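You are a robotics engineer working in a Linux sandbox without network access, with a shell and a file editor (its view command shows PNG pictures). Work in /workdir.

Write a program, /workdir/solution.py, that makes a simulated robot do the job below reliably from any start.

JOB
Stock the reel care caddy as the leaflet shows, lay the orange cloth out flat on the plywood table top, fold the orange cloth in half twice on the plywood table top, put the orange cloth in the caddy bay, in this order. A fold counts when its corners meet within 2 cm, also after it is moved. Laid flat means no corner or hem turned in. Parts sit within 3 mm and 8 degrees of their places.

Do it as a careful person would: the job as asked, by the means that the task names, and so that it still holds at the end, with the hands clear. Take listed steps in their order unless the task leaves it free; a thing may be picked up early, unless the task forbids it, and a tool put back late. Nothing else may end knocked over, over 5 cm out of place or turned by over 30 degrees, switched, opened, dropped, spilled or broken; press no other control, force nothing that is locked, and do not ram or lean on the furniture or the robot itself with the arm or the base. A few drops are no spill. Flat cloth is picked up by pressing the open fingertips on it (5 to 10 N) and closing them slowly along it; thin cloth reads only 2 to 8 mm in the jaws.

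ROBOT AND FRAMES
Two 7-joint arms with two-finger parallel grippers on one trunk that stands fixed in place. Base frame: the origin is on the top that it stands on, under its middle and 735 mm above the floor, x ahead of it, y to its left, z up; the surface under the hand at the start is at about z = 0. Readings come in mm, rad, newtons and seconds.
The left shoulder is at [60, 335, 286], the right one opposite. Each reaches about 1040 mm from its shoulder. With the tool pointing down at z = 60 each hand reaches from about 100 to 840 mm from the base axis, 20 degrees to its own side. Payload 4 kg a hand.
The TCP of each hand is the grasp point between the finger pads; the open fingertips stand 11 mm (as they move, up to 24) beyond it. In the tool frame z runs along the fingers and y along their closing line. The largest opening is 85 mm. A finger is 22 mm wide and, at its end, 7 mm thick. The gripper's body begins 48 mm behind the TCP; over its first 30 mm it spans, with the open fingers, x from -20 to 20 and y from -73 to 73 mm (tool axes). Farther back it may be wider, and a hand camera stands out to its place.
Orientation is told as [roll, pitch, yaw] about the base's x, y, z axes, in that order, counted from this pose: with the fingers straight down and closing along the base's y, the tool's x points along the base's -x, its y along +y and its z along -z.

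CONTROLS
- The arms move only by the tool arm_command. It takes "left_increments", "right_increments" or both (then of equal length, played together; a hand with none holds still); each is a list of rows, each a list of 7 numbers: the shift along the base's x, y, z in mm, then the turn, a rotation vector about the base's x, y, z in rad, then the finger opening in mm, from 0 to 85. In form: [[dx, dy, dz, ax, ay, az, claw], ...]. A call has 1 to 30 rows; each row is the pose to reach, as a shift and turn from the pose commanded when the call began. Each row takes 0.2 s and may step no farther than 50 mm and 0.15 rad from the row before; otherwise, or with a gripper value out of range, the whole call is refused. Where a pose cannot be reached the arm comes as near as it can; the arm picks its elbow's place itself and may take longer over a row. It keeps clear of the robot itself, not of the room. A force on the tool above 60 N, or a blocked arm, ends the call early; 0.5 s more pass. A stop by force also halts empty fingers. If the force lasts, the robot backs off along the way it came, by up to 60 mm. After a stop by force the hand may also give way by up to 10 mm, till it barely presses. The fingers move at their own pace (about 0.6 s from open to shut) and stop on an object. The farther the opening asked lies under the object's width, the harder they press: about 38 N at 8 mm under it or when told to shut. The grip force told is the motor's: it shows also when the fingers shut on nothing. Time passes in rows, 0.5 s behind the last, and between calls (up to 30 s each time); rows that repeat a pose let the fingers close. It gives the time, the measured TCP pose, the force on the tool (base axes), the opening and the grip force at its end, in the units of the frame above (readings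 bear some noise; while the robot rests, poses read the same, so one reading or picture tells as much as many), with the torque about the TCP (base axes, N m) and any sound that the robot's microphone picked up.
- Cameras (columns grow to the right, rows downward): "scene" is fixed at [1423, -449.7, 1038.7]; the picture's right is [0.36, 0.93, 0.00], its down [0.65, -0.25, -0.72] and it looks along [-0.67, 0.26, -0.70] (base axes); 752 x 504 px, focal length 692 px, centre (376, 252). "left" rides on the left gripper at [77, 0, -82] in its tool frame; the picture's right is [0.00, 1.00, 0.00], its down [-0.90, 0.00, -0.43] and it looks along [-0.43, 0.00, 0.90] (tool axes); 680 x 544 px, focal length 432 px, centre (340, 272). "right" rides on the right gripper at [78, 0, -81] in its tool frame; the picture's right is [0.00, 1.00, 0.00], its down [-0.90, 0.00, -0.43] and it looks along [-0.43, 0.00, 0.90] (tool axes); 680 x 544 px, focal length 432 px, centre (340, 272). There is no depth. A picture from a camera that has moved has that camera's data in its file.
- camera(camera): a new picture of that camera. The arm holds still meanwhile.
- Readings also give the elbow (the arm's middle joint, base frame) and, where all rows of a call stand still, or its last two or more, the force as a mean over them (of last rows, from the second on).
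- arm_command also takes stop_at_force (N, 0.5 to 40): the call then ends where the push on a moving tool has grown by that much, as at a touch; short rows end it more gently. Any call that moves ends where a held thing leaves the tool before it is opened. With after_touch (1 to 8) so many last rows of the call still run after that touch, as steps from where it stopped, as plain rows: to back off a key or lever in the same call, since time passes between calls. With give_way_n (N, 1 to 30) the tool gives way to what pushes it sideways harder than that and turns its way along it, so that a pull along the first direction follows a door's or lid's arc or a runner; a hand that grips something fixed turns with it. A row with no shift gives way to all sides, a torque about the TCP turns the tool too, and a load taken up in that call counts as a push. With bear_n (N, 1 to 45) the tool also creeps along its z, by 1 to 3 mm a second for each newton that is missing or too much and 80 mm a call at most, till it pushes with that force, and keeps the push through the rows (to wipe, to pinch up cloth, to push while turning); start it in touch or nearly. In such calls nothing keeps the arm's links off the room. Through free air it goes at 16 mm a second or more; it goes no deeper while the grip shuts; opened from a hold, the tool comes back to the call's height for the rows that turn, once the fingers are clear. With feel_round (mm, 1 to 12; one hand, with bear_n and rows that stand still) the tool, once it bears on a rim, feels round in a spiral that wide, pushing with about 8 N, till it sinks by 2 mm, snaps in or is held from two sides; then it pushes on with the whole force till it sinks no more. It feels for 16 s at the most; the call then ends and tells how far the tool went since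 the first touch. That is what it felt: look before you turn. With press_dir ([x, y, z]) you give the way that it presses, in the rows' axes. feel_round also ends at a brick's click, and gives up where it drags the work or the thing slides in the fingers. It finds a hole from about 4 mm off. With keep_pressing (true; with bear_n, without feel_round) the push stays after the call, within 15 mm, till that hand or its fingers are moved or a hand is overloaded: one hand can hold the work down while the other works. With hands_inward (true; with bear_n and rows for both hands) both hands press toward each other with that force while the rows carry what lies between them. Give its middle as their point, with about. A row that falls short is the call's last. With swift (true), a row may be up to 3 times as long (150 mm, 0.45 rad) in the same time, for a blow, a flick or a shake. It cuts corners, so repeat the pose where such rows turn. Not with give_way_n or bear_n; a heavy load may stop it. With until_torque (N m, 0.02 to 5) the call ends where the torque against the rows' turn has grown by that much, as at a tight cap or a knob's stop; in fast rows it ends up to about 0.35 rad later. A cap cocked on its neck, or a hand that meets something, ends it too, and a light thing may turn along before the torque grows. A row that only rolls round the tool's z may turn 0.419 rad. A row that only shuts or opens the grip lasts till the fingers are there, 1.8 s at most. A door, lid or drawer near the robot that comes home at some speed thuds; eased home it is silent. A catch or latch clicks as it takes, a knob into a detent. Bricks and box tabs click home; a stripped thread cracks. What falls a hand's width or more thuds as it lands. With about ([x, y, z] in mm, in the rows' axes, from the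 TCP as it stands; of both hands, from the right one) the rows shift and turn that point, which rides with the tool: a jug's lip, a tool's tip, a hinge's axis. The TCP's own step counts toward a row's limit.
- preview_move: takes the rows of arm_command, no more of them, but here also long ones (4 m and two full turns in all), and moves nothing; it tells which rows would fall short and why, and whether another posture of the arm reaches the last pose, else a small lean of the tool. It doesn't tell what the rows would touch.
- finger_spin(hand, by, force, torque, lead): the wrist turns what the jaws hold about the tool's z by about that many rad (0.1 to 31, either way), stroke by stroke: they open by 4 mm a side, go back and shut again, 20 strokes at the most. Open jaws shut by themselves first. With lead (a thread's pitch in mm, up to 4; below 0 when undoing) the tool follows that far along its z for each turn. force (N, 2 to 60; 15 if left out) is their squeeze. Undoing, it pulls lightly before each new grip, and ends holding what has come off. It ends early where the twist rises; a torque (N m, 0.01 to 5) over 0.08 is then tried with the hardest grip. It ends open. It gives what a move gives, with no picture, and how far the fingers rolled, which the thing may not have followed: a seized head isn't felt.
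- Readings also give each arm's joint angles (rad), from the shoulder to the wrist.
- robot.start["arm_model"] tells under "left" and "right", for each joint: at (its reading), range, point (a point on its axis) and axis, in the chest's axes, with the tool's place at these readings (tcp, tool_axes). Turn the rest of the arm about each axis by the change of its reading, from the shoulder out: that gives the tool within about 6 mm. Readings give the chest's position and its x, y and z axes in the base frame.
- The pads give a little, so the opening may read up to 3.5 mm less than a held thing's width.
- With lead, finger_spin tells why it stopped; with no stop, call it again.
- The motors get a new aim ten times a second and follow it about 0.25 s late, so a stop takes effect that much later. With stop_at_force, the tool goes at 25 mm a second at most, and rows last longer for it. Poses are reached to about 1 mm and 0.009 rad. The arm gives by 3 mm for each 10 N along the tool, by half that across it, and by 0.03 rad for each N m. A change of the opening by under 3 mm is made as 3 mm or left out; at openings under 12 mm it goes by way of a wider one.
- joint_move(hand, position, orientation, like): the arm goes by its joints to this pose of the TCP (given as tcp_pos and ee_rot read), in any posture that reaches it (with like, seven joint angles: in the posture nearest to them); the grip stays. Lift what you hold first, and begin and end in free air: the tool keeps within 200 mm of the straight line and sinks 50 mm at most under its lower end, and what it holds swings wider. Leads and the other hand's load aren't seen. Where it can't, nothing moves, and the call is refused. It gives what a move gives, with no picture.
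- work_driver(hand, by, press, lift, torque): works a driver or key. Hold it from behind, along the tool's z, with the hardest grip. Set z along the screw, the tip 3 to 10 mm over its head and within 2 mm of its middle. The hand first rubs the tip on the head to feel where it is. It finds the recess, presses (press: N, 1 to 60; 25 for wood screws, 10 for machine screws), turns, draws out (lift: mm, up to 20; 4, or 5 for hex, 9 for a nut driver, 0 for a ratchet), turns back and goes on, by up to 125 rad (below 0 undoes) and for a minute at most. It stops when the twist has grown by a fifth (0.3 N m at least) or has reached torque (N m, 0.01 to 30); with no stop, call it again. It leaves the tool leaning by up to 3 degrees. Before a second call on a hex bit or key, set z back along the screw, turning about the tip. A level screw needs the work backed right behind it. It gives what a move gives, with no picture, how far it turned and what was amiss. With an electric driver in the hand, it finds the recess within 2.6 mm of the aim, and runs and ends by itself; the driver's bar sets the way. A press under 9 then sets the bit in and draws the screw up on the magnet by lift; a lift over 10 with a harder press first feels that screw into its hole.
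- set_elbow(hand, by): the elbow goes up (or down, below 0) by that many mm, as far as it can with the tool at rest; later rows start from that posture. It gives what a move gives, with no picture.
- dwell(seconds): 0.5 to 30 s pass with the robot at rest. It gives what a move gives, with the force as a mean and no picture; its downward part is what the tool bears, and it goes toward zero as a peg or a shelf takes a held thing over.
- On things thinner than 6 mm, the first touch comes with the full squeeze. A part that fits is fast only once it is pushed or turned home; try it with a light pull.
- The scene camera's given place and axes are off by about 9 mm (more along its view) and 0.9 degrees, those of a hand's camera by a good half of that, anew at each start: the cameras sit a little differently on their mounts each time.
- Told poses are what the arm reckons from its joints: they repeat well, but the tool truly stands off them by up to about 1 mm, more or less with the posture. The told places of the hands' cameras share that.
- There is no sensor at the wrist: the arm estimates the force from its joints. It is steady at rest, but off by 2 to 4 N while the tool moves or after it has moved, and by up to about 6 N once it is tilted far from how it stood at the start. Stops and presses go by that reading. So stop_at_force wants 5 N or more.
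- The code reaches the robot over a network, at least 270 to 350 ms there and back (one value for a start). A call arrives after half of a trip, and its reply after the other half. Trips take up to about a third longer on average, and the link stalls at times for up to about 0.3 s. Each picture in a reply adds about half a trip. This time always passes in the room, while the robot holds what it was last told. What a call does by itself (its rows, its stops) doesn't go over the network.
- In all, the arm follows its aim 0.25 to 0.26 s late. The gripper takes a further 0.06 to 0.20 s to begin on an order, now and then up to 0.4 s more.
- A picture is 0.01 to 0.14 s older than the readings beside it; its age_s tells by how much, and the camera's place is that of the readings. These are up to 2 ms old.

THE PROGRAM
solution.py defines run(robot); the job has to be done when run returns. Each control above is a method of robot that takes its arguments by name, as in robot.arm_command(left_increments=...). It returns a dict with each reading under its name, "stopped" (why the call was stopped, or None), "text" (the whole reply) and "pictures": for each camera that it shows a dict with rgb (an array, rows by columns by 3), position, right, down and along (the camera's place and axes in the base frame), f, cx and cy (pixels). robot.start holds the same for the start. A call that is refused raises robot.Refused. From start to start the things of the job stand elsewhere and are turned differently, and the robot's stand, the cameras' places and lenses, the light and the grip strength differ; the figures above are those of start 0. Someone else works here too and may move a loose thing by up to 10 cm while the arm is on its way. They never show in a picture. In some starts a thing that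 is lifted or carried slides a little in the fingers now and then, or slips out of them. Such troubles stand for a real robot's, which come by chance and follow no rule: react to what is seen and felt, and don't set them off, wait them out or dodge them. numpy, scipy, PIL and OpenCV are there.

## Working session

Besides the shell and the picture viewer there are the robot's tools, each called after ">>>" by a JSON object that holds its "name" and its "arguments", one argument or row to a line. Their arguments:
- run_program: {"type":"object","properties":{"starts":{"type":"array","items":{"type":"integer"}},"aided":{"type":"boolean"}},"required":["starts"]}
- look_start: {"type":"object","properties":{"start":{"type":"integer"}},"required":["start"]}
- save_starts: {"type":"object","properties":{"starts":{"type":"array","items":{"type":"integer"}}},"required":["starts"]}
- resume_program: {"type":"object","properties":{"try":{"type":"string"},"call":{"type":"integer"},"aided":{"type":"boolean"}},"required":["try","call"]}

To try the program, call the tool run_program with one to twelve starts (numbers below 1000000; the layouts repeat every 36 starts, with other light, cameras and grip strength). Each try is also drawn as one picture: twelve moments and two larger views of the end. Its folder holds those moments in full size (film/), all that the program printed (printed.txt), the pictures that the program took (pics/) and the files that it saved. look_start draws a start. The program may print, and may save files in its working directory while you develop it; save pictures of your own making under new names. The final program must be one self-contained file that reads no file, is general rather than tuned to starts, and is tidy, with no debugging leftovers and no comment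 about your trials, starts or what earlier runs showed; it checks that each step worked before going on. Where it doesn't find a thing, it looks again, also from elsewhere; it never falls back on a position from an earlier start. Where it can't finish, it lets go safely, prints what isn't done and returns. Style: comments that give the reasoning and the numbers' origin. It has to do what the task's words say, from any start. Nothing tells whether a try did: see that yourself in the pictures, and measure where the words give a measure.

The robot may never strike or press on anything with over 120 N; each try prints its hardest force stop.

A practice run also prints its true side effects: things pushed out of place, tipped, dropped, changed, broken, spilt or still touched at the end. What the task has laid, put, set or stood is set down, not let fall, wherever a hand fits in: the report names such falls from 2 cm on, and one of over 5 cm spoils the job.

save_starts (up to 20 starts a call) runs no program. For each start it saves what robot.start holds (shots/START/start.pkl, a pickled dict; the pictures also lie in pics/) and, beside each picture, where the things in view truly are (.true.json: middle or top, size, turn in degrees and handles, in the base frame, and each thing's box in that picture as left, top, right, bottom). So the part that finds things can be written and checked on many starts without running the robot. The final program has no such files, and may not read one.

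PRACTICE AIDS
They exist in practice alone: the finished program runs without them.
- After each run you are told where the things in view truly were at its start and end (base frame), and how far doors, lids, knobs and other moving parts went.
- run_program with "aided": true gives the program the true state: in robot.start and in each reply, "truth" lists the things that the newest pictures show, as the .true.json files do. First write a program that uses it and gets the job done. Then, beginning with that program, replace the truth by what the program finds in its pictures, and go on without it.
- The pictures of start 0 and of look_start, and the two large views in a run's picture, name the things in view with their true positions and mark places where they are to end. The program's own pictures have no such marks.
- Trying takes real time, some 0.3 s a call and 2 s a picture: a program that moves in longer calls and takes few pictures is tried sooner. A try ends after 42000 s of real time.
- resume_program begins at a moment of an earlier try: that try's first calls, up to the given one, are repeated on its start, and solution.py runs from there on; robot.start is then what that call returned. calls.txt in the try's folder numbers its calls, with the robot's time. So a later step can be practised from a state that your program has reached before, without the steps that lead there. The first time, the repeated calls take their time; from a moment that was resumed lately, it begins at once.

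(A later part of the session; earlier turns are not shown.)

```bash
cd /workdir && ls && cat dev/build.sh && cat dev/x6.py && cat dev/labx.py && wc -l src/*
```

```text
dev
pics
runs
shots
solution.py
src
start0
tmp
#!/bin/bash
# build.sh [dev experiment file]: without 'final', the dev harness is appended
cd /workdir
if [ "$1" == final ]; then cat src/*.py > solution.py; else cat src/*.py dev/hook.py $@ > solution.py; fi
python3 -c "import solution" && rm -rf __pycache__ && wc -l solution.py
def dev_run(robot):
    rig, bench = resume_rig(robot); F = Folding(rig, bench); F.spot = np.array([480., -250, 0])
    ol = F.look(500); cost, poses = fold_pinches(bench, ol.quad(), SECOND_FOLD, 3)[0]; print('NOTE', [p.round(2) for p in poses.values()])
    hold = F.pinch(poses); peek('pinched'); h = hold.heading; X = toward(h + np.pi / 2); span0 = hold.span; print('NOTE span', span0, h)
    C = np.array([600., -255, 0])
    def one(tag, sign=1, drag=80, span=None, step=18):
        trail = X * sign; drape = SECOND_FOLD._replace(drag=drag); lane = Lane(C - trail * (120 + drag) / 2, h, trail); down = laying(lane, drape)
        F.carry(hold, [(at(hold.middle, 60), h), (at(hold.middle + (down[0] - hold.middle) * 0.4, 160), h), (down[0] + UP * 12, h)], step=25)
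        if span == 'taut':
            F.stretch(hold); hold.span += 3; V['taut'] = hold.span; F.carry(hold, [(down[0], h)])
        elif span: hold.span = span; F.carry(hold, [(down[0], h)])
        peek(tag + ' hang', X); F.carry(hold, [(p, h) for p in down[1:]], step=step); peek(tag, X); return lane
    one('base'); one('base'); one('back', -1); one('taut', span='taut'); one('taut'); one('taut back', -1); one('taut nodrag', drag=0); one('slack', span=span0 - 14)
    lane = one('taut', span=V['taut'])
    F.withdraw(HANDS, 42, -12 * lane.trail); peek('released', X); F.spot = lane.middle + 50 * X; F.look(300)
def own():
    return np.array(PROXY.truth['orange cloth']['own_corners'])
def peek(tag, trail=None):
    RIG.robot.camera(camera='scene'); t = PROXY.truth['orange cloth']; o = own(); D = np.linalg.norm(o[:, None] - o, axis=2)
    r = o - o.mean(0)
    if trail is not None: r = r @ np.array([trail, np.cross(UP, trail), UP]).T
    print('TRUTH %-14s' % tag, 'max %2d' % D.max(), 'x', r[:, 0].round().astype(int).tolist(), 'y', r[:, 1].round().astype(int).tolist(), 'z', o[:, 2].astype(int).tolist(), 'at', o.mean(0)[:2].round().tolist(), 'top', t['top_z'], 'w', [round(RIG.width(h), 1) for h in HANDS])
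def resume_rig(robot, run='010_start24'):
    global RIG
    rig = RIG = Rig(robot); bench = load_state(rig, f'/workdir/runs/{run}/state.pkl'); save_state(rig, bench)
    for hand in HANDS: rig.opening[hand] = 85.0 if rig.width(hand) > 80 else 0.0 if rig.width(hand) < 12 else rig.width(hand)
    return rig, bench
   71 src/10_head.py
   52 src/20_view.py
  169 src/25_arms.py
  136 src/30_caddy.py
  260 src/40_parts.py
  274 src/50_bench.py
  346 src/60_stock.py
  145 src/70_outline.py
  227 src/75_plan.py
  290 src/80_cloth.py
    6 src/90_run.py
 1976 total
```

```bash
cd /workdir && cat src/80_cloth.py
```

```text
# ------------------------------------------------------------------ handling the cloth

V = dict(offset=45, flip=0, wipe=True, first=40.0, carry_wipe=False, carry_flip=1.0)


class Folding:
    """Spreads the cloth, folds it twice and lays it in the bay."""

    def __init__(self, rig, bench):
        self.rig, self.bench = rig, bench
        self.spot, self.lane = None, None    # where the cloth was last seen or laid
        self.chance = np.random.default_rng(0)
        self.lanes = {
            SPREAD: Lanes(bench, SPREAD, lambda lane: least_cost(
                fold_pinches(bench, laid_quad(lane, SPREAD), FIRST_FOLD))),
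            FIRST_FOLD: Lanes(bench, FIRST_FOLD, lambda lane: least_cost(
                fold_pinches(bench, laid_quad(lane, FIRST_FOLD), SECOND_FOLD))),
            SECOND_FOLD: Lanes(bench, SECOND_FOLD, lambda lane: least_cost(
                carry_plans(bench, laid_quad(lane, SECOND_FOLD), lane.trail, list(bay_lanes(bench)))))}

    def alone(self, hand, goal):
        """One hand goes to the goal, the other out of its way."""
        return travel_both(self.rig, self.bench, {hand: goal, other(hand): parking(other(hand))})

    def look_at(self, spot, height):
        hand = nearer_hand(spot)
        for height in range(height, 601, 40):
            pose = overlook(hand, spot, height)
            if pose is not None and self.bench.clearance(hand, pose) > 15 and self.alone(hand, pose):
                return see_cloth(self.rig.look(hand), self.bench, hand, spot)
        return None

    def look(self, height=520):
        """Look down on the cloth till a picture shows all of it; search the table if need be."""
        spots = [to_base(self.bench.frame(), (u, v, 0)) for u, v in
                 ((380, 0), (380, -250), (380, 250), (0, -250), (-380, 0))]
        spots = [self.spot] * (self.spot is not None) + spots
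        for _ in range(9):
            outline = self.look_at(spots.pop(0), height) if spots else None
            if outline is not None:
                self.spot = outline.centre
                if outline.whole:
                    return outline
                spots.insert(0, outline.centre)
            height = 600
        raise Trouble("the cloth wasn't found")

    def holding(self, hand):
        return self.rig.opening[hand] == 0 and self.rig.width(hand) > 1.1

    def bear(self, changes, force, steps):
        """Press the fingertips on the table while each hand goes to its (opening, shift)."""
        ways = {}
        for hand, (opening, shift) in changes.items():
            here = self.rig.pose(hand)
            ways[hand] = [here] * 7    # the push takes over a second to build up
            for share in np.minimum(np.arange(1, steps + 3) / steps, 1):
                pose = changed(here, opening=here[6] + (opening - here[6]) * share, by=shift * share)
                ways[hand].append(changed(pose, by=UP * (tip_drop(pose) - tip_drop(here))))
        self.rig.move(ways, bear_n=force, press_dir=[0, 0, -1])

    def sideways(self, poses, share):
        """For each hand that share of its opening, along its jaws and toward the other hand."""
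        middle = np.mean([pose[:3] for pose in poses.values()], 0)
        jaws = {hand: at(axes_of(pose)[:, 1], 0) for hand, pose in poses.items()}
        return {hand: jaws[hand] * (jaws[hand] @ unit(at(middle - pose[:3], 0))) * share
                for hand, pose in poses.items()}

    def pinch(self, poses):
        """Press the open fingertips on the cloth and close them slowly; gives the hold or None."""
        rig = self.rig
        hover = {hand: reaching(hand, changed(pose, by=70 * UP)) for hand, pose in poses.items()}
        if not travel_both(rig, self.bench, {hand: hover.get(hand, parking(hand)) for hand in HANDS}):
            return None
        for up, step in ((22, 45), (5, 8)):
            rig.move({hand: [changed(pose, by=up * UP)] for hand, pose in poses.items()}, step)
        # The cloth between two hands can't stretch: the inner fingertips stay where they are.
        opening = max(pose[6] for pose in poses.values())
        shifts = self.sideways(poses, opening / 2)
        self.bear({hand: (0, shifts[hand]) for hand in poses}, 8, int(opening / 8))
        hold = Hold({hand: rig.pose(hand) for hand in poses})
        rig.move({hand: [changed(rig.pose(hand), by=12 * UP)] for hand in poses})
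        if all(map(self.holding, poses)):
            return hold
        self.smooth_out(poses, opening)
        return None

    def withdraw(self, hands, opening, away=np.zeros(3)):
        rig = self.rig
        rig.move({hand: [changed(rig.pose(hand), opening=opening)] * 2
                  + [reaching(hand, changed(rig.pose(hand), opening=opening, by=by))
                     for by in (away + 15 * UP, away + 100 * UP)] for hand in hands}, 25)

    def smooth_out(self, hands, opening):
        """Undo the pinches: the fingertips press on the cloth as they open, and pull it flat."""
        rig = self.rig
        rig.move({hand: [changed(rig.pose(hand), by=-8 * UP)] for hand in hands}, 8)
        shifts = self.sideways({hand: rig.pose(hand) for hand in hands}, -opening / 2)
        self.bear({hand: (opening, shifts[hand]) for hand in hands}, 5, 6)
        self.withdraw(hands, opening)

    def carry(self, hold, places, step=22.0, **options):
        """Move the hold through these (middle, heading) places."""
        stations = [hold.poses(*place) for place in places]
        for _ in range(3):   # a hand that loses the cloth stops the call
            if not self.rig.move({hand: [poses[hand] for poses in stations] for hand in hold.hands},
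                                 step, **options) or options:
                break
            here = self.rig.pose(hold.hands[0])
            nearest = np.argmin([dist(poses[hold.hands[0]][:3], here[:3]) for poses in stations])
            stations = stations[min(nearest + 1, len(stations) - 1):]
        hold.middle, hold.heading = places[-1]

    def stretch(self, hold):
        """Move the hands apart till the cloth between them is taut."""
        rig, along, widest = self.rig, toward(hold.heading), 1.3 * SIDE
        left, right = hold.hands
        for _ in range(8):
            hold.span = widest
            self.carry(hold, [(hold.middle, hold.heading)], stop_at_force=6)
            hold.span = dist(*(fingertip(rig.pose(hand)) for hand in hold.hands))
            pull = (rig.force(left) - rig.force(right)) @ along / 2
            if pull > 2.5 or hold.span > widest - 5 or not all(map(self.holding, hold.hands)):
                break
        hold.span -= 4 + 2 * max(pull, 0)   # the arms give by about 1 mm a newton each
        print("NOTE stretch", round(hold.span), round(pull, 1))

    def lay(self, hold, way, lane, drape):
        """Follow the way that Hold.way_to gave, or its end; its last five places are the lane."""
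        self.carry(hold, way[:-4])
        self.rig.wait(0.5)   # till it hangs still
        self.carry(hold, way[-4:], step=18)
        self.spot, self.lane = laid_quad(lane, drape).mean(0), lane

    def spread_plans(self, outline, flip):
        """Ways to hang the cloth from two tips, best first: neighbouring true corners are best.
        flip is the merit of laying it with its other face up."""
        pairs = []
        for a, b in itertools.combinations(outline.corners(), 2):
            apart = dist(a.point, b.point) / SIDE
            merit = a.score + b.score + min(apart, 1) - 8 * max(apart - 1.03, 0)
            pairs += [(self.chance.normal(0, 0.05) - merit, a, b)] * (apart > 0.45)
        plans = []
        for flaw, a, b in cheapest(pairs):
            if plans and flaw + 0.15 > least_cost(cheapest(plans)):
                break
            # A pinch close to a true corner would leave it creased.
            offset = V["offset"] if dist(a.point, b.point) > 0.85 * SIDE else 25
            ends = [corner_spots(outline, a, b.point, offset), corner_spots(outline, b, a.point, offset)]
            for cost, poses in itertools.islice(pinch_pairs(self.bench, ends, SPREAD.opening), 2):
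                hold = Hold(poses)
                across = toward(hold.heading + np.pi / 2)
                body = np.clip((outline.centre - hold.middle) @ across / 80, -1, 1)
                hold.span, hold.leans = max(hold.span, 220), [0, 0]

                def turns_over(lane):
                    return -body * (lane.trail @ toward(lane.heading + np.pi / 2))

                extra, lane, way = self.lanes[SPREAD].best(
                    hold, lambda lane: abs(flip) - flip * turns_over(lane))
                if lane:
                    plans.append((flaw + 0.1 * (cost + 0.5 * extra), poses, lane, way, turns_over(lane)))
        return cheapest(plans)

    def spread(self, outline, flip):
        plans = self.spread_plans(outline, flip)
        if not plans:
            return self.drag(outline)
        _, poses, lane, way, turned_over = plans[0]
        print("NOTE spread", round(_, 2), [(fingertip(q)[:2].round(), round(np.degrees(wrap(q[3] - Hold(poses).heading - np.pi / 2, np.pi)))) for q in poses.values()], lane, "over %.1f" % turned_over)
        hold = self.pinch(poses)
        if hold is None:
            return
        easiest = min(range(2, len(way) - 4), key=lambda k: max(
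            dist(way[k][0], shoulder) for shoulder in SHOULDER.values()))
        self.carry(hold, way[:easiest + 1])
        if all(map(self.holding, HANDS)):
            self.stretch(hold)
        hold.leans = [0, 0]
        self.lay(hold, way[easiest:], lane, SPREAD)
        if turned_over > 0.3:
            self.withdraw(HANDS, 16, -30 * lane.trail)   # brushes the held hem forward
        else:
            self.smooth_out(HANDS, SPREAD.opening + 8)

    def drag(self, outline):
        """With one hand, hang the cloth from a tip and lay it where both arms reach it."""
        options = [(cost - 3 * corner.score, hand, pose) for corner in outline.corners() for hand in HANDS
                   for cost, pose in pinch_poses(self.bench, hand, corner_spots(
                       outline, corner, outline.centre, 15), SPREAD.opening)[:2]]
        for _, hand, pose in cheapest(options, 8):
            _, lane, way = self.lanes[SPREAD].best(Hold({hand: pose}))
            if lane:
                print("NOTE drag", hand, pose, lane)
                hold = self.pinch({hand: pose})
                if hold:
                    self.lay(hold, way, lane, SPREAD)
                    self.withdraw([hand], SPREAD.opening)
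                return
        raise Trouble("the cloth lies where no hand can pinch it")

    def sweep(self, point, lack):
        """Brush what is turned over there outward with the shut fingertips, and press it flat."""
        rig, out, options = self.rig, unit(lack), []
        ends = [point - lack * 2 - out * 30, point - out * 9]
        for hand, turned, far, tilt in itertools.product(HANDS, (0, -1, 1), np.arange(0, 1, 0.1), (0, 0.3)):
            lean = outward(hand, point) * far + out * tilt
            poses = [touching(at(p, 0), heading(outward(hand, point)) + turned, lean, 0) for p in ends]
            if all(workable(self.bench, {hand: changed(pose, by=UP * up)}, 2)
                   for pose in poses for up in (0, 40)):
                options.append((far + tilt + 0.1 * abs(turned), hand, poses))
        for _, hand, (first, last) in cheapest(options, 1):
            if self.alone(hand, changed(first, by=40 * UP)):
                rig.go(hand, changed(first, by=6 * UP), changed(last, by=4 * UP), step=12)
                self.bear({hand: (0, out * 4)}, 5, 1)
                rig.go(hand, changed(rig.pose(hand), by=40 * UP))

    def tidy(self, outline):
        """Turn out the corners and hems of cloth that is nearly flat; gives its outline once it
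        lies flat, else None."""
        doubtful = None
        # A crease springs back to 55 degrees when ironed, which leaves a corner 8 mm short.
        for allowed in (7, 12, 12):
            square = outline.square(self.front())
            if square is None:
                return None
            faults = [(point, outline.lack_at(point)) for a, b in zip(square, np.roll(square, 1, 0))
                      for point in np.linspace(a, b, 5)[1:-1]]
            faults = [fault for fault in faults if np.linalg.norm(fault[1]) > 12]
            # Seen aslant a raised corner seems to lie flat, so look at each from straight above.
            for corner in square:
                if doubtful is None or any(dist(corner, point) < 100 for point, _ in doubtful):
                    lack = (self.look_at(corner, 220) or outline).lack_at(corner)
                    print("NOTE corner", corner[:2].round(), "lack %.0f overview %.0f" % (np.linalg.norm(lack), np.linalg.norm(outline.lack_at(corner))))
                    faults += [(corner, lack)] * int(np.linalg.norm(lack) > allowed)
            if not faults:
                return outline
            if doubtful and (allowed == 12 and sum(np.linalg.norm(lack) for _, lack in faults)
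                             > sum(np.linalg.norm(lack) for _, lack in doubtful) - 8):
                return None
            for fault in faults:
                print("NOTE sweep", fault[0][:2].round(), fault[1][:2].round())
                self.sweep(*fault)
            outline, doubtful = self.look(), faults
        return None

    def fold(self, outline, drape):
        """Lift the cloth by the line that halves it, so that it hangs double, and lay it down."""
        plans = []
        for cost, poses in fold_pinches(self.bench, outline.quad(), drape, 3):
            extra, lane, way = self.lanes[drape].best(Hold(poses))
            plans += [(cost + extra, poses, lane, way)] * bool(lane)
        for cost, poses, lane, way in cheapest(plans, 1):
            print("NOTE fold", round(cost, 2), [q.round(2).tolist() for q in poses.values()], lane)
            if drape == FIRST_FOLD and V["first"] != drape.opening:
                poses = {h: touching(at(fingertip(q), 0), q[3], q[4:6], V["first"]) for h, q in poses.items()}
            hold = self.pinch(poses)
            if hold:
                self.lay(hold, way, lane, drape)
                self.withdraw(HANDS, drape.opening / 2, -12 * lane.trail)
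                return True
        return False

    def stow(self, outline, lanes):
        for _, poses, lane, way in carry_plans(self.bench, outline.quad(), self.lane.trail, lanes)[:1]:
            print("NOTE stow", round(_, 2), [q.round(2).tolist() for q in poses.values()], lane)
            hold = self.pinch(poses)
            if hold:
                self.lay(hold, way, lane, CARRY)
                if V["carry_wipe"]:
                    self.smooth_out(poses, 70)
                else:
                    self.withdraw(poses, 60)
                return True
        return False

    def flatten(self):
        """Spread the cloth till it lies flat; gives its outline then."""
        for _ in range(12):
            outline = self.look()
            nearly = outline.square(self.front()) is not None
            flat = self.tidy(outline)
            if flat:
                return flat
            # What brushing doesn't turn out is tucked under, and must be brought to the top.
            self.spread(self.look() if nearly else outline, 1.0 if nearly else V["flip"])
        raise Trouble("the cloth doesn't lie flat")

    def front(self):
        return -self.lane.trail if self.lane else UP
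```

```bash
cd /workdir && dev/build.sh dev/labx.py dev/x6.py && cat src/75_plan.py
```

```text
2075 solution.py
# ------------------------------------------------------------- planning with the cloth

# One way to hang the cloth and lay it down: the opening of the pinches and the span between
# them, what hangs under the fingertips, the size in which it comes to lie, and how far it is
# dragged to pull it straight. A pinch takes half its opening up into the jaws. Two layers only
# buckle together over the widest opening; with less, the lower one slips.
Drape = namedtuple("Drape", "opening span hang length width drag")
SPREAD = Drape(40.0, 200.0, 295.0, SIDE, SIDE, 60.0)
FIRST_FOLD = Drape(40.0, 266.0, 138.0, SIDE / 2, SIDE, 80.0)
SECOND_FOLD = Drape(WIDE, 108.0, 120.0, SIDE / 2, SIDE / 2, 80.0)
CARRY = Drape(WIDE, 0.0, 100.0, SIDE / 2, SIDE / 2, 40.0)

# Where the held line comes to rest: its middle, its heading, and the way the cloth trails.
Lane = namedtuple("Lane", "middle heading trail")
Spot = namedtuple("Spot", "cost point closing")


def fingertip(pose):
    """The spot that the shut fingers pinch: of leaning ones it is toward their lower edge."""
    x, _, z = axes_of(pose).T
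    return pose[:3] + 24 * z - 8 * np.clip(x[2] / 0.15, -1, 1) * x


def tips_at(point, facing, lean, opening=0.0):
    pose = pose_at(point, facing, lean, opening)
    return changed(pose, by=point - fingertip(pose))


def touching(point, facing, lean, opening):
    """The pose whose fingertips just touch one layer of cloth there."""
    pose = tips_at(point, facing, lean, opening)
    return changed(pose, z=point[2] + 1 + tip_drop(pose))


def workable(bench, poses, margin=8):
    return (all(can_take(hand, pose) and bench.clearance(hand, pose) > margin
                for hand, pose in poses.items()) and (len(poses) < 2 or gap_between(poses) > 6))


def cheapest(options, count=None):
    return sorted(options, key=lambda option: option[0])[:count]


def pinch_poses(bench, hand, spots, opening):
    """(cost, pose) of pinches there. Both fingertips must touch, so they lean only sideways."""
    options = []
    for (cost, point, closing), side in itertools.product(spots, (-1, 1)):
        facing = closing + side * np.pi / 2
        twist = abs(wrap(facing - heading(outward(hand, point))))
        floors = floor_under(bench.frame(), point + np.outer([-1, 0, 1], toward(closing)) * (opening / 2 + 14))
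        if twist < 2 and dist(point[:2], SHOULDER[hand][:2]) < 940 and floors.max() == floors.min() < RACK_Z:
            for lean in np.radians(np.arange(-42, 43, 7)):
                pose = touching(at(point, floors[0]), facing, toward(facing) * lean, opening)
                # Bench.clearance takes the bay as filled to the brim.
                if workable(bench, {hand: changed(pose, by=UP * RACK_Z * (floors[0] > 0))}, 4):
                    options.append((cost + 3 * lean ** 2 + 0.03 * twist ** 2, pose))
    return cheapest(options)


def pinch_pairs(bench, ends, opening):
    """(cost, poses by hand), cheapest first, for a hand at one of the spots of each end."""
    pairs = []
    for order in (ends, ends[::-1]):
        left, right = (pinch_poses(bench, *job, opening)[:16] for job in zip(HANDS, order))
        pairs += [(a[0] + b[0], dict(zip(HANDS, (a[1], b[1])))) for a in left for b in right]
    return (pair for pair in cheapest(pairs) if gap_between(pair[1]) > 12)


def corner_spots(outline, corner, partner, offset):
    """Pinches that far from the tip along its hem, with both fingertips on the cloth."""
    hem = max((turn(side * np.pi / 4) @ corner.inward for side in (-1, 1)),
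              key=lambda hem: hem @ (partner - corner.point))
    wanted = corner.point + hem * offset
    points, spots = grid(wanted, (45, 45), 3, 0).reshape(-1, 3), []
    for turned in np.radians(np.arange(-90, 90, 22.5)):
        closing = heading(hem) + turned
        pads = np.array([toward(closing) * s * (SPREAD.opening / 2 + 5)
                         + toward(closing + np.pi / 2) * t for s in (-1, 0, 1) for t in (-10, 10)])
        good = points[(outline.inside(points[:, None] + pads) > 2).all(1)]
        if len(good):
            away = np.linalg.norm(good - wanted, axis=1)
            # A ridge along the hem would leave the hem creased under; one across it doesn't.
            spots.append(Spot(away.min() / 30 + 0.9 * abs(turned), good[away.argmin()], closing))
    return spots


def fold_pinches(bench, quad, drape, count=1):
    """Pinch pairs at both ends of a line that halves the longer sides, closing across it."""
    pairs = []
    for k in (0, 1):
        a, b, c, d = np.roll(quad, k, 0)
        if dist(a, b) > 0.75 * dist(b, c):
            ends = (a + b) / 2, (c + d) / 2
            inset = unit(ends[1] - ends[0]) * (drape.width - drape.span) / 2
            spots = [[Spot(0, point, heading(inset) + np.pi / 2)]
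                     for point in (ends[0] + inset, ends[1] - inset)]
            pairs += itertools.islice(pinch_pairs(bench, spots, drape.opening), count)
    return cheapest(pairs)


def laid_quad(lane, drape):
    return np.array([lane.middle + toward(lane.heading) * a * drape.width / 2
                     + lane.trail * (drape.hang - b * drape.length)
                     for a, b in ((-1, 1), (1, 1), (1, 0), (-1, 0))])


def laying(lane, drape):
    """Where the pinches' middle passes: down a slope, so the hem trails from its first touch."""
    hang, drag = drape.hang, drape.drag
    return [lane.middle + lane.trail * back + UP * up for back, up in
            ((hang + drag + 20, hang + 28), (hang + drag / 2 - 10, hang - 22), (drag / 2 + 25, 40),
             (15, 18), (0, 14))]


class Hold:
    """The hands on the cloth as one rigid frame: it turns as a whole, so nothing is twisted."""

    def __init__(self, poses):
        self.hands = list(poses)
        tips = np.array([fingertip(pose) for pose in poses.values()])
        self.middle, self.span = at(tips.mean(0), 0), dist(tips[0, :2], tips[-1, :2])
        self.heading = heading(tips[-1] - tips[0]) if self.span else poses[self.hands[0]][3]
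        self.facings = [pose[3] - self.heading for pose in poses.values()]
        # Hands that are close together keep leaning apart; any other lean is only for reach.
        self.leans = [pose[4:6] @ toward(self.heading)[:2] * (0 < self.span < 170)
                      for pose in poses.values()]

    def poses(self, middle, angle):
        """The hands' poses with the pinches' middle there and their line at that heading."""
        poses = {}
        for hand, side, facing, apart in zip(self.hands, (-0.5, 0.5), self.facings, self.leans):
            point = middle + toward(angle) * side * self.span
            for extra in np.arange(0, 1.4, 0.05):
                pose = tips_at(point, angle + facing,
                               toward(angle) * apart + outward(hand, point) * extra)
                if dist(pose[:3] - WRIST_BACK * axes_of(pose)[:, 2], SHOULDER[hand]) <= LONGEST:
                    break
            poses[hand] = pose
        return poses

    def way_to(self, bench, lane, drape):
        """The (middle, heading) places from the pinches up, over and down the lane; or None."""
        down = laying(lane, drape)
        # With one hand it may turn either way round; two hands never change sides.
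        last = self.heading + wrap(lane.heading - self.heading)
        over = [(self.middle + at(down[0] - self.middle, 0) * t, self.heading + (last - self.heading) * t)
                for t in np.linspace(0, 1, 7)]

        def brushes(places):
            return bench.over_tall_things(np.array([p + toward(angle) * drape.width * t for p, angle in places
                                                    for t in np.linspace(-0.5, 0.5, 7)]))

        z = down[0][2] + 15 + TALLEST * brushes(over[1:])
        way = ([(at(self.middle, up), self.heading) for up in (40, z / 2)]
               + [(at(p, z), angle) for p, angle in over] + [(p, last) for p in down])
        if brushes(way[-5:-3]) or not all(workable(bench, self.poses(*way[k]), 4) for k in (-1, -5, -4, 5, 2)):
            return None
        return way


def bay_lanes(bench):
    """Along the rack, so that the hem comes down 20 mm inside one end wall and is dragged off it."""
    caddy = bench.frame()
    for side, turned in itertools.product((-1, 1), (-np.pi / 2, np.pi / 2)):
        u = side * (BAY_HALF[0] - 20 - (CARRY.hang + CARRY.drag + 20))
        yield Lane(to_base(caddy, (u, BAY_MIDDLE[1] - 3, BAY_Z)), caddy[2] + turned, side * toward(caddy[2]))


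def carry_plans(bench, quad, trail, lanes):
    """(cost, poses, lane, way) to take the folded cloth by its last fold, with one finger behind
    it on the table, and lay it in one of the lanes."""
    a, b = sorted(quad, key=lambda corner: corner @ trail)[:2]
    across = np.cross(unit(at(b - a, 0)), UP)
    across *= np.sign(across @ trail)
    spot, plans = Spot(0, (a + b) / 2 + across * (CARRY.opening / 2 - 8), heading(across)), []
    for hand in HANDS:
        for (cost, pose), lane in itertools.product(pinch_poses(bench, hand, [spot], CARRY.opening)[:2], lanes):
            hold = Hold({hand: pose})
            way = hold.way_to(bench, lane, CARRY)
            turns_over = (across @ toward(hold.heading + np.pi / 2)) * (lane.trail @ toward(lane.heading + np.pi / 2)) < 0
            if way:
                plans.append((cost + 0.1 * abs(wrap(lane.heading - hold.heading)) + V["carry_flip"] * turns_over, {hand: pose}, lane, way))
    return cheapest(plans)


class Lanes:
    """The places where cloth can be laid in one way, best first. then(lane) is the cost of
    taking it up from there for the next step."""

    def __init__(self, bench, drape, then):
        self.bench, self.drape, self.then = bench, drape, functools.cache(lambda k: then(self.all[k][1]))
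        middles = bench.cells[::4, ::4].reshape(-1, 3)
        middles, self.all = middles[bench.cloth_room(middles) > 25], []
        # From the left hand's pinch to the right hand's is the base's -y, give or take 105 degrees.
        for angle, side in itertools.product(np.radians(np.arange(-195, 16, 15)), (-1, 1)):
            trail = np.cross(UP, toward(angle)) * side
            quad = laid_quad(Lane(0, angle, trail), drape)
            border = np.concatenate([np.linspace(a, b, 6) for a, b in zip(quad, np.roll(quad, 1, 0))])
            room = bench.cloth_room(middles[:, None] + border).min(1)
            cost = np.maximum(50 - room, 0) / 25 + 100 * (room < 15)
            for hand, end in zip(HANDS, (-0.5, 0.5)):
                # With the fingers plumb an arm reaches 720 mm; in the air it may lean for more.
                for back, easy in ((0, 700), (drape.hang + drape.drag, 820)):
                    point = middles + toward(angle) * end * drape.span + trail * back
                    reach = np.linalg.norm((point - SHOULDER[hand])[:, :2], axis=1)
                    cost += (np.maximum(np.maximum(reach - easy, 380 - reach), 0) / 130) ** 2
                cost += (np.linalg.norm((middles + quad.mean(0) - SHOULDER[hand])[:, :2], axis=1) / 800) ** 4
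            self.all += [(cost[k], Lane(middles[k], angle, trail)) for k in np.argsort(cost)[:8] if cost[k] < 15]
        self.all = cheapest(self.all)

    def best(self, hold, extra=lambda lane: 0):
        """(cost, lane, way) of the best one that these hands can follow; extra is a further cost."""
        best = np.inf, None, None
        for cost, k in cheapest((cost + 0.25 * abs(wrap(lane.heading - hold.heading)) + extra(lane), k)
                                for k, (cost, lane) in enumerate(self.all)):
            if cost > best[0] - 0.3:
                break
            way = hold.way_to(self.bench, self.all[k][1], self.drape)
            if way and cost + self.then(k) < best[0]:
                best = cost + self.then(k), self.all[k][1], way
        return best


def least_cost(options):
    return options[0][0] if options else 6.0
```

>>> {"name": "resume_program", "arguments": {
  "try": "010_start24",
  "call": 90,
  "aided": true
}}

```text
start 24: the program ran to its end; ended at 360 s after 61 calls; force stops 0; side effects: none; picture: runs/032_start24/film.png
truly, at the start (base frame, mm): grease jar middle [465.0, -77.0, 32.0], turned 42.0 degrees; polish jar middle [325.0, -77.0, 36.0], turned -42.0 degrees; cleaner bottle middle [395.0, -80.0, 52.0], turned 0.0 degrees; reel oil bottle middle [490.0, 8.0, 49.0], turned 57.0 degrees; swab tube middle [363.0, 6.0, 49.0], turned -19.0 degrees; wax stick middle [300.0, 3.0, 40.0], turned -57.0 degrees; graphite tube middle [427.0, 10.0, 46.0], turned 19.0 degrees; orange cloth middle [845.0, 69.0, 23.0], its own corners [[796.0, -14.0, 8.0], [857.0, 46.0, 1.0], [923.0, 28.0, 1.0], [770.0, 147.0, 1.0]], 23% lying open; plywood table top top [395.0, -2.0, 0.0], turned 0.0 degrees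; caddy bay top [395.0, -28.0, 8.0], turned 0.0 degrees; caddy leaflet middle [401.0, 266.0, 133.0], turned 0.0 degrees; reel care caddy middle [395.0, -2.0, 14.0], turned 0.0 degrees
truly, at the end (base frame, mm): grease jar middle [465.0, -77.0, 32.0], turned 42.0 degrees; polish jar middle [325.0, -77.0, 36.0], turned -42.0 degrees; cleaner bottle middle [395.0, -80.0, 52.0], turned 0.0 degrees; reel oil bottle middle [490.0, 8.0, 49.0], turned 57.0 degrees; swab tube middle [363.0, 6.0, 49.0], turned -19.0 degrees; wax stick middle [300.0, 3.0, 40.0], turned -57.0 degrees; graphite tube middle [427.0, 10.0, 46.0], turned 19.0 degrees; orange cloth middle [543.0, -265.0, 7.0], its own corners [[587.0, -338.0, 1.0], [615.0, -343.0, 2.0], [633.0, -324.0, 5.0], [628.0, -320.0, 1.0]], 27% lying open; plywood table top top [395.0, -2.0, 0.0], turned 0.0 degrees; caddy bay top [395.0, -28.0, 8.0], turned 0.0 degrees; caddy leaflet middle [401.0, 266.0, 133.0], turned 0.0 degrees
```

```bash
cd /workdir && ls runs | tail -3 && grep -E "TRUTH|NOTE" runs/032_start24/log.txt
```

```text
030_start24
031_start24
032_start24
NOTE [array([ 463.59, -184.42,   15.88,   -1.41,    0.08,   -0.48,   85.  ]), array([ 480.71, -292.94,   13.26,   -1.41,   -0.02,    0.12,   85.  ])]
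TRUTH pinched        max 249 x [-120, 109, 126, -116] y [-20, 10, 20, -8] z [3, 3, 2, 1] at [481.0, -318.0] top 42.0 w [4.5, 4.5]
NOTE span 106.60562157233069 -1.4126759747445687
TRUTH base hang      max 42 x [-23, 15, 11, -3] y [-3, -11, 3, 10] z [40, 56, 32, 34] at [725.0, -302.0] top 193.0 w [4.5, 4.5]
TRUTH base           max 51 x [-32, 0, 19, 13] y [-4, -12, 0, 16] z [1, 3, 1, 1] at [616.0, -326.0] top 47.0 w [4.5, 4.5]
TRUTH base hang      max 37 x [-22, 13, 10, -1] y [-5, -9, 4, 9] z [43, 56, 32, 33] at [732.0, -302.0] top 193.0 w [4.5, 4.5]
TRUTH base           max 54 x [-34, 0, 20, 14] y [-6, -11, 3, 13] z [1, 2, 2, 1] at [615.0, -326.0] top 47.0 w [4.5, 4.5]
TRUTH back hang      max 32 x [-19, 12, 7, 1] y [-5, -7, 5, 8] z [47, 55, 31, 33] at [478.0, -344.0] top 193.0 w [4.5, 4.5]
TRUTH back           max 36 x [-8, 23, -6, -10] y [-8, -8, 8, 7] z [14, 1, 1, 2] at [599.0, -331.0] top 47.0 w [4.5, 4.5]
NOTE stretch 102 2.0
TRUTH taut hang      max 35 x [-23, 10, 9, 4] y [-6, -8, 4, 10] z [30, 43, 22, 22] at [730.0, -306.0] top 181.0 w [4.5, 4.5]
TRUTH taut           max 48 x [-30, -1, 18, 13] y [-3, -10, 2, 12] z [1, 2, 3, 1] at [616.0, -328.0] top 47.0 w [4.5, 4.5]
TRUTH taut hang      max 38 x [-25, 11, 10, 4] y [-5, -9, 6, 8] z [42, 56, 34, 34] at [738.0, -303.0] top 192.0 w [4.5, 4.5]
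TRUTH taut           max 47 x [-30, -2, 18, 14] y [-1, -11, 2, 10] z [1, 3, 4, 1] at [615.0, -330.0] top 48.0 w [4.5, 4.5]
TRUTH taut back hang max 38 x [-25, 11, 9, 5] y [-7, -7, 6, 8] z [45, 55, 33, 33] at [488.0, -344.0] top 193.0 w [4.5, 4.5]
TRUTH taut back      max 35 x [-9, 24, -4, -10] y [-8, -6, 10, 4] z [14, 1, 1, 2] at [598.0, -330.0] top 47.0 w [4.5, 4.5]
TRUTH taut nodrag hang max 33 x [-19, 10, 7, 2] y [-6, -8, 5, 10] z [39, 55, 33, 33] at [693.0, -312.0] top 192.0 w [4.5, 4.5]
TRUTH taut nodrag    max 49 x [-30, -1, 18, 13] y [-7, -10, 5, 13] z [1, 2, 5, 1] at [655.0, -316.0] top 47.0 w [4.5, 4.5]
TRUTH slack hang     max 46 x [-29, 15, 11, 4] y [-3, -6, 6, 4] z [33, 49, 25, 26] at [726.0, -306.0] top 181.0 w [4.5, 4.5]
TRUTH slack          max 50 x [-29, -3, 20, 13] y [-5, -8, 5, 8] z [1, 3, 5, 1] at [614.0, -325.0] top 47.0 w [4.5, 4.5]
TRUTH taut hang      max 35 x [-22, 9, 10, 4] y [-5, -8, 7, 7] z [31, 48, 23, 23] at [730.0, -306.0] top 181.0 w [4.5, 4.5]
TRUTH taut           max 47 x [-29, -2, 17, 14] y [-1, -12, 4, 9] z [1, 2, 5, 1] at [616.0, -331.0] top 47.0 w [4.5, 4.5]
TRUTH released       max 48 x [-29, -3, 18, 14] y [-2, -11, 4, 9] z [1, 2, 5, 1] at [616.0, -331.0] top 32.0 w [42.3, 42.3]
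```

View /workdir/runs/032_start24/film.png

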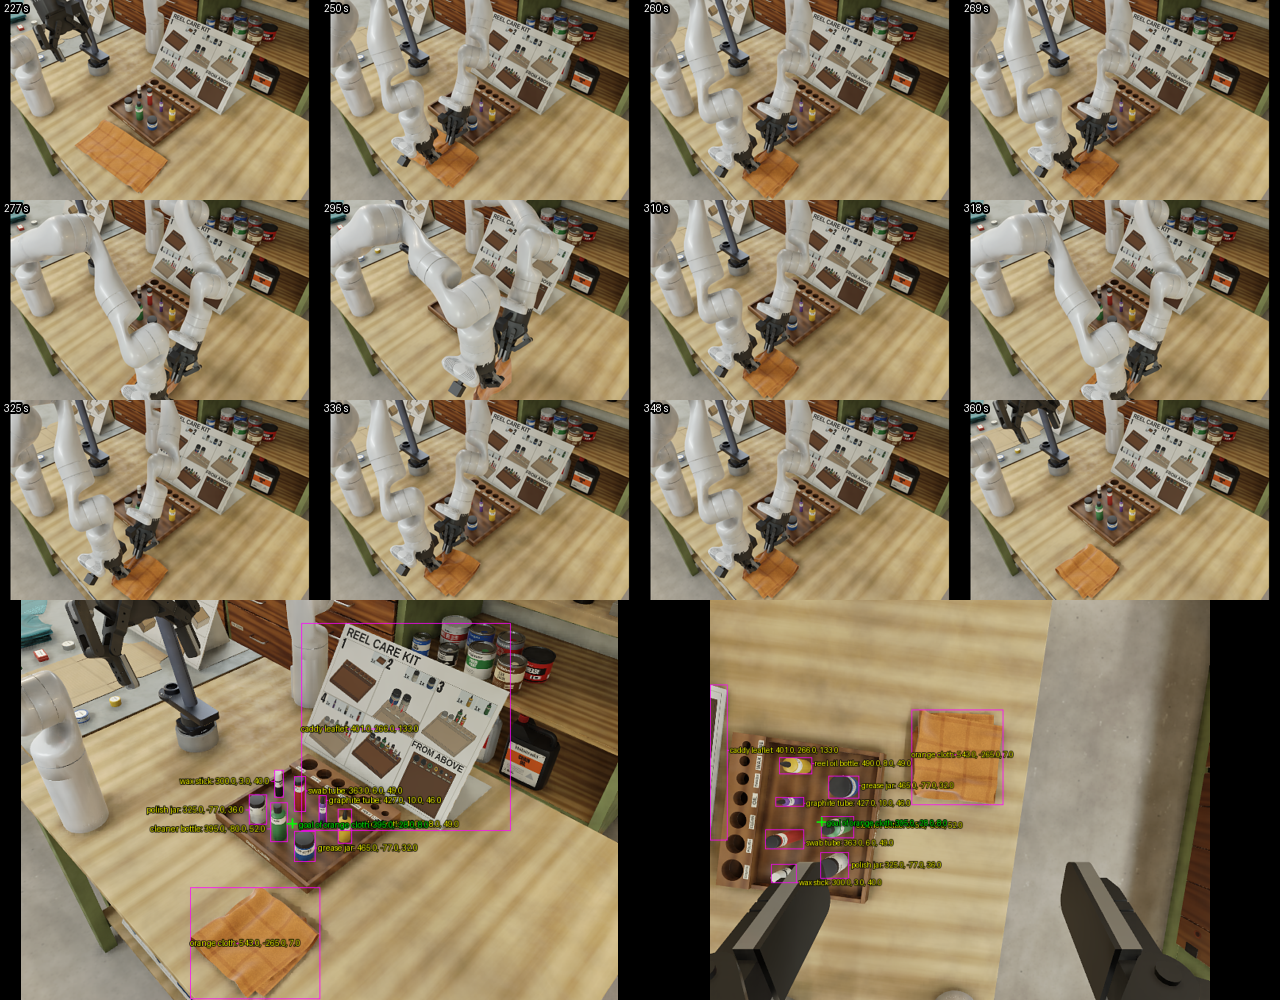

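```bash
cd /workdir && ls -la --time-style=+%d_%H:%M dev tmp/*.py tmp/*/ 2>/dev/null | head -120; ls runs | cut -c1-3 | uniq -c | tr '\n' ' '
```

```text
dev:
total 276
drwxr-xr-x 2 agent agent  4096 29_11:22 .
drwxr-xr-x 9 agent agent  4096 29_00:53 ..
-rwxr-xr-x 1 agent agent   281 29_11:22 build.sh
-rw-r--r-- 1 agent agent   835 29_03:21 crop.py
-rw-r--r-- 1 agent agent   977 29_00:18 e1.py
-rw-r--r-- 1 agent agent  1971 29_00:25 e2.py
-rw-r--r-- 1 agent agent  2342 29_00:36 e3.py
-rw-r--r-- 1 agent agent  1660 29_00:45 e4.py
-rw-r--r-- 1 agent agent  1083 29_09:51 evs.py
-rw-r--r-- 1 agent agent  1656 29_07:39 flats.py
-rw-r--r-- 1 agent agent  4310 29_03:59 hook.py
-rw-r--r-- 1 agent agent 12128 29_07:40 lab.py
-rw-r--r-- 1 agent agent   919 29_11:22 labx.py
-rw-r--r-- 1 agent agent   918 29_03:23 lays.py
-rwxr-xr-x 1 agent agent   159 29_03:58 lg.sh
-rw-r--r-- 1 agent agent  5363 29_00:36 lib0.py
-rw-r--r-- 1 agent agent   604 29_01:05 load.py
-rw-r--r-- 1 agent agent  1110 29_03:20 looks.py
-rw-r--r-- 1 agent agent  1132 29_00:44 m1.py
-rw-r--r-- 1 agent agent   859 29_09:59 mkset.py
-rw-r--r-- 1 agent agent  1717 29_08:28 mock.py
-rw-r--r-- 1 agent agent  1107 29_01:05 mont.py
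-rw-r--r-- 1 agent agent   800 29_11:20 raw.py
-rwxr-xr-x 1 agent agent   365 29_05:34 res.sh
-rw-r--r-- 1 agent agent  1995 29_09:52 seq.py
-rw-r--r-- 1 agent agent  1429 29_00:50 t1.py
-rw-r--r-- 1 agent agent  1490 29_01:32 t10.py
-rw-r--r-- 1 agent agent  1191 29_01:34 t11.py
-rw-r--r-- 1 agent agent   926 29_01:37 t12.py
-rw-r--r-- 1 agent agent  1034 29_02:16 t13.py
-rw-r--r-- 1 agent agent  1310 29_02:16 t14.py
-rw-r--r-- 1 agent agent  1219 29_02:17 t15.py
-rw-r--r-- 1 agent agent   928 29_02:20 t16.py
-rw-r--r-- 1 agent agent  1265 29_02:26 t17.py
-rw-r--r-- 1 agent agent  1461 29_00:51 t2.py
-rw-r--r-- 1 agent agent   687 29_07:39 t20.py
-rw-r--r-- 1 agent agent  1689 29_08:23 t21.py
-rw-r--r-- 1 agent agent  1137 29_08:26 t22.py
-rw-r--r-- 1 agent agent  1853 29_08:28 t23.py
-rw-r--r-- 1 agent agent  1290 29_09:56 t24.py
-rw-r--r-- 1 agent agent   540 29_10:00 t25.py
-rw-r--r-- 1 agent agent  1940 29_10:01 t26.py
-rw-r--r-- 1 agent agent  1816 29_10:06 t27.py
-rw-r--r-- 1 agent agent   887 29_10:02 t28.py
-rw-r--r-- 1 agent agent   595 29_10:06 t29.py
-rw-r--r-- 1 agent agent  1302 29_00:51 t3.py
-rw-r--r-- 1 agent agent   885 29_10:12 t30.py
-rw-r--r-- 1 agent agent  1120 29_10:15 t31.py
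-rw-r--r-- 1 agent agent   658 29_10:16 t32.py
-rw-r--r-- 1 agent agent  1116 29_10:17 t33.py
-rw-r--r-- 1 agent agent   599 29_11:07 t34.py
-rw-r--r-- 1 agent agent  2602 29_00:52 t4.py
-rw-r--r-- 1 agent agent   899 29_00:53 t5.py
-rw-r--r-- 1 agent agent  1801 29_00:54 t6.py
-rw-r--r-- 1 agent agent   762 29_01:02 t7.py
-rw-r--r-- 1 agent agent  1294 29_01:03 t8.py
-rw-r--r-- 1 agent agent   995 29_01:31 t9.py
-rw-r--r-- 1 agent agent  5972 29_00:50 vis1.py
-rw-r--r-- 1 agent agent  1231 29_02:19 x1.py
-rw-r--r-- 1 agent agent  2083 29_02:28 x2.py
-rw-r--r-- 1 agent agent   906 29_07:40 x3.py
-rw-r--r-- 1 agent agent  2279 29_08:29 x4.py
-rw-r--r-- 1 agent agent  1507 29_11:08 x5.py
-rw-r--r-- 1 agent agent  1388 29_11:22 x6.py

tmp/edge_src/:
total 132
drwxr-xr-x 2 agent agent  4096 29_11:22 .
drwxr-xr-x 5 agent agent  4096 29_11:22 ..
-rw-r--r-- 1 agent agent  2059 29_11:22 10_head.py
-rw-r--r-- 1 agent agent  2635 29_11:22 20_view.py
-rw-r--r-- 1 agent agent  7237 29_11:22 25_arms.py
-rw-r--r-- 1 agent agent  6376 29_11:22 30_caddy.py
-rw-r--r-- 1 agent agent 12109 29_11:22 40_parts.py
-rw-r--r-- 1 agent agent 13402 29_11:22 50_bench.py
-rw-r--r-- 1 agent agent 18430 29_11:22 60_stock.py
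-rw-r--r-- 1 agent agent  7450 29_11:22 70_outline.py
-rw-r--r-- 1 agent agent 11888 29_11:22 75_plan.py
-rw-r--r-- 1 agent agent  6967 29_11:22 77_edge.py
-rw-r--r-- 1 agent agent 20173 29_11:22 80_cloth.py
-rw-r--r-- 1 agent agent   148 29_11:22 90_run.py

tmp/old/:
total 108
drwxr-xr-x 2 agent agent  4096 29_08:21 .
drwxr-xr-x 5 agent agent  4096 29_11:22 ..
-rw-r--r-- 1 agent agent  2042 29_08:21 10_head.py
-rw-r--r-- 1 agent agent  2635 29_08:21 20_view.py
-rw-r--r-- 1 agent agent  7089 29_08:21 25_arms.py
-rw-r--r-- 1 agent agent  6376 29_08:21 30_caddy.py
-rw-r--r-- 1 agent agent 12109 29_08:21 40_parts.py
-rw-r--r-- 1 agent agent 10031 29_08:21 50_bench.py
-rw-r--r-- 1 agent agent 18430 29_08:21 60_stock.py
-rw-r--r-- 1 agent agent  5533 29_08:21 70_outline.py
-rw-r--r-- 1 agent agent  7988 29_08:21 75_plan.py
-rw-r--r-- 1 agent agent 10622 29_08:21 80_cloth.py
-rw-r--r-- 1 agent agent   148 29_08:21 90_run.py

tmp/src_029/:
total 116
drwxr-xr-x 2 agent agent  4096 29_10:15 .
drwxr-xr-x 5 agent agent  4096 29_11:22 ..
-rw-r--r-- 1 agent agent  2059 29_10:15 10_head.py
-rw-r--r-- 1 agent agent  2635 29_10:15 20_view.py
-rw-r--r-- 1 agent agent  7237 29_10:15 25_arms.py
-rw-r--r-- 1 agent agent  6376 29_10:15 30_caddy.py
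-rw-r--r-- 1 agent agent 12109 29_10:15 40_parts.py
-rw-r--r-- 1 agent agent 11956 29_10:15 50_bench.py
-rw-r--r-- 1 agent agent 18430 29_10:15 60_stock.py
-rw-r--r-- 1 agent agent  6665 29_10:15 70_outline.py
-rw-r--r-- 1 agent agent 11888 29_10:15 75_plan.py
-rw-r--r-- 1 agent agent 15510 29_10:15 80_cloth.py
-rw-r--r-- 1 agent agent   148 29_10:15 90_run.py
      1 002       1 004       4 005       8 006       5 007      12 008      12 009      12 010       1 011       1 012       1 013       1 014       1 015       1 016       1 017       1 018       1 019       1 020       1 021       1 022       1 023       1 024       1 025       1 026       1 027       1 028      12 029       1 030       1 031       1 032 
```

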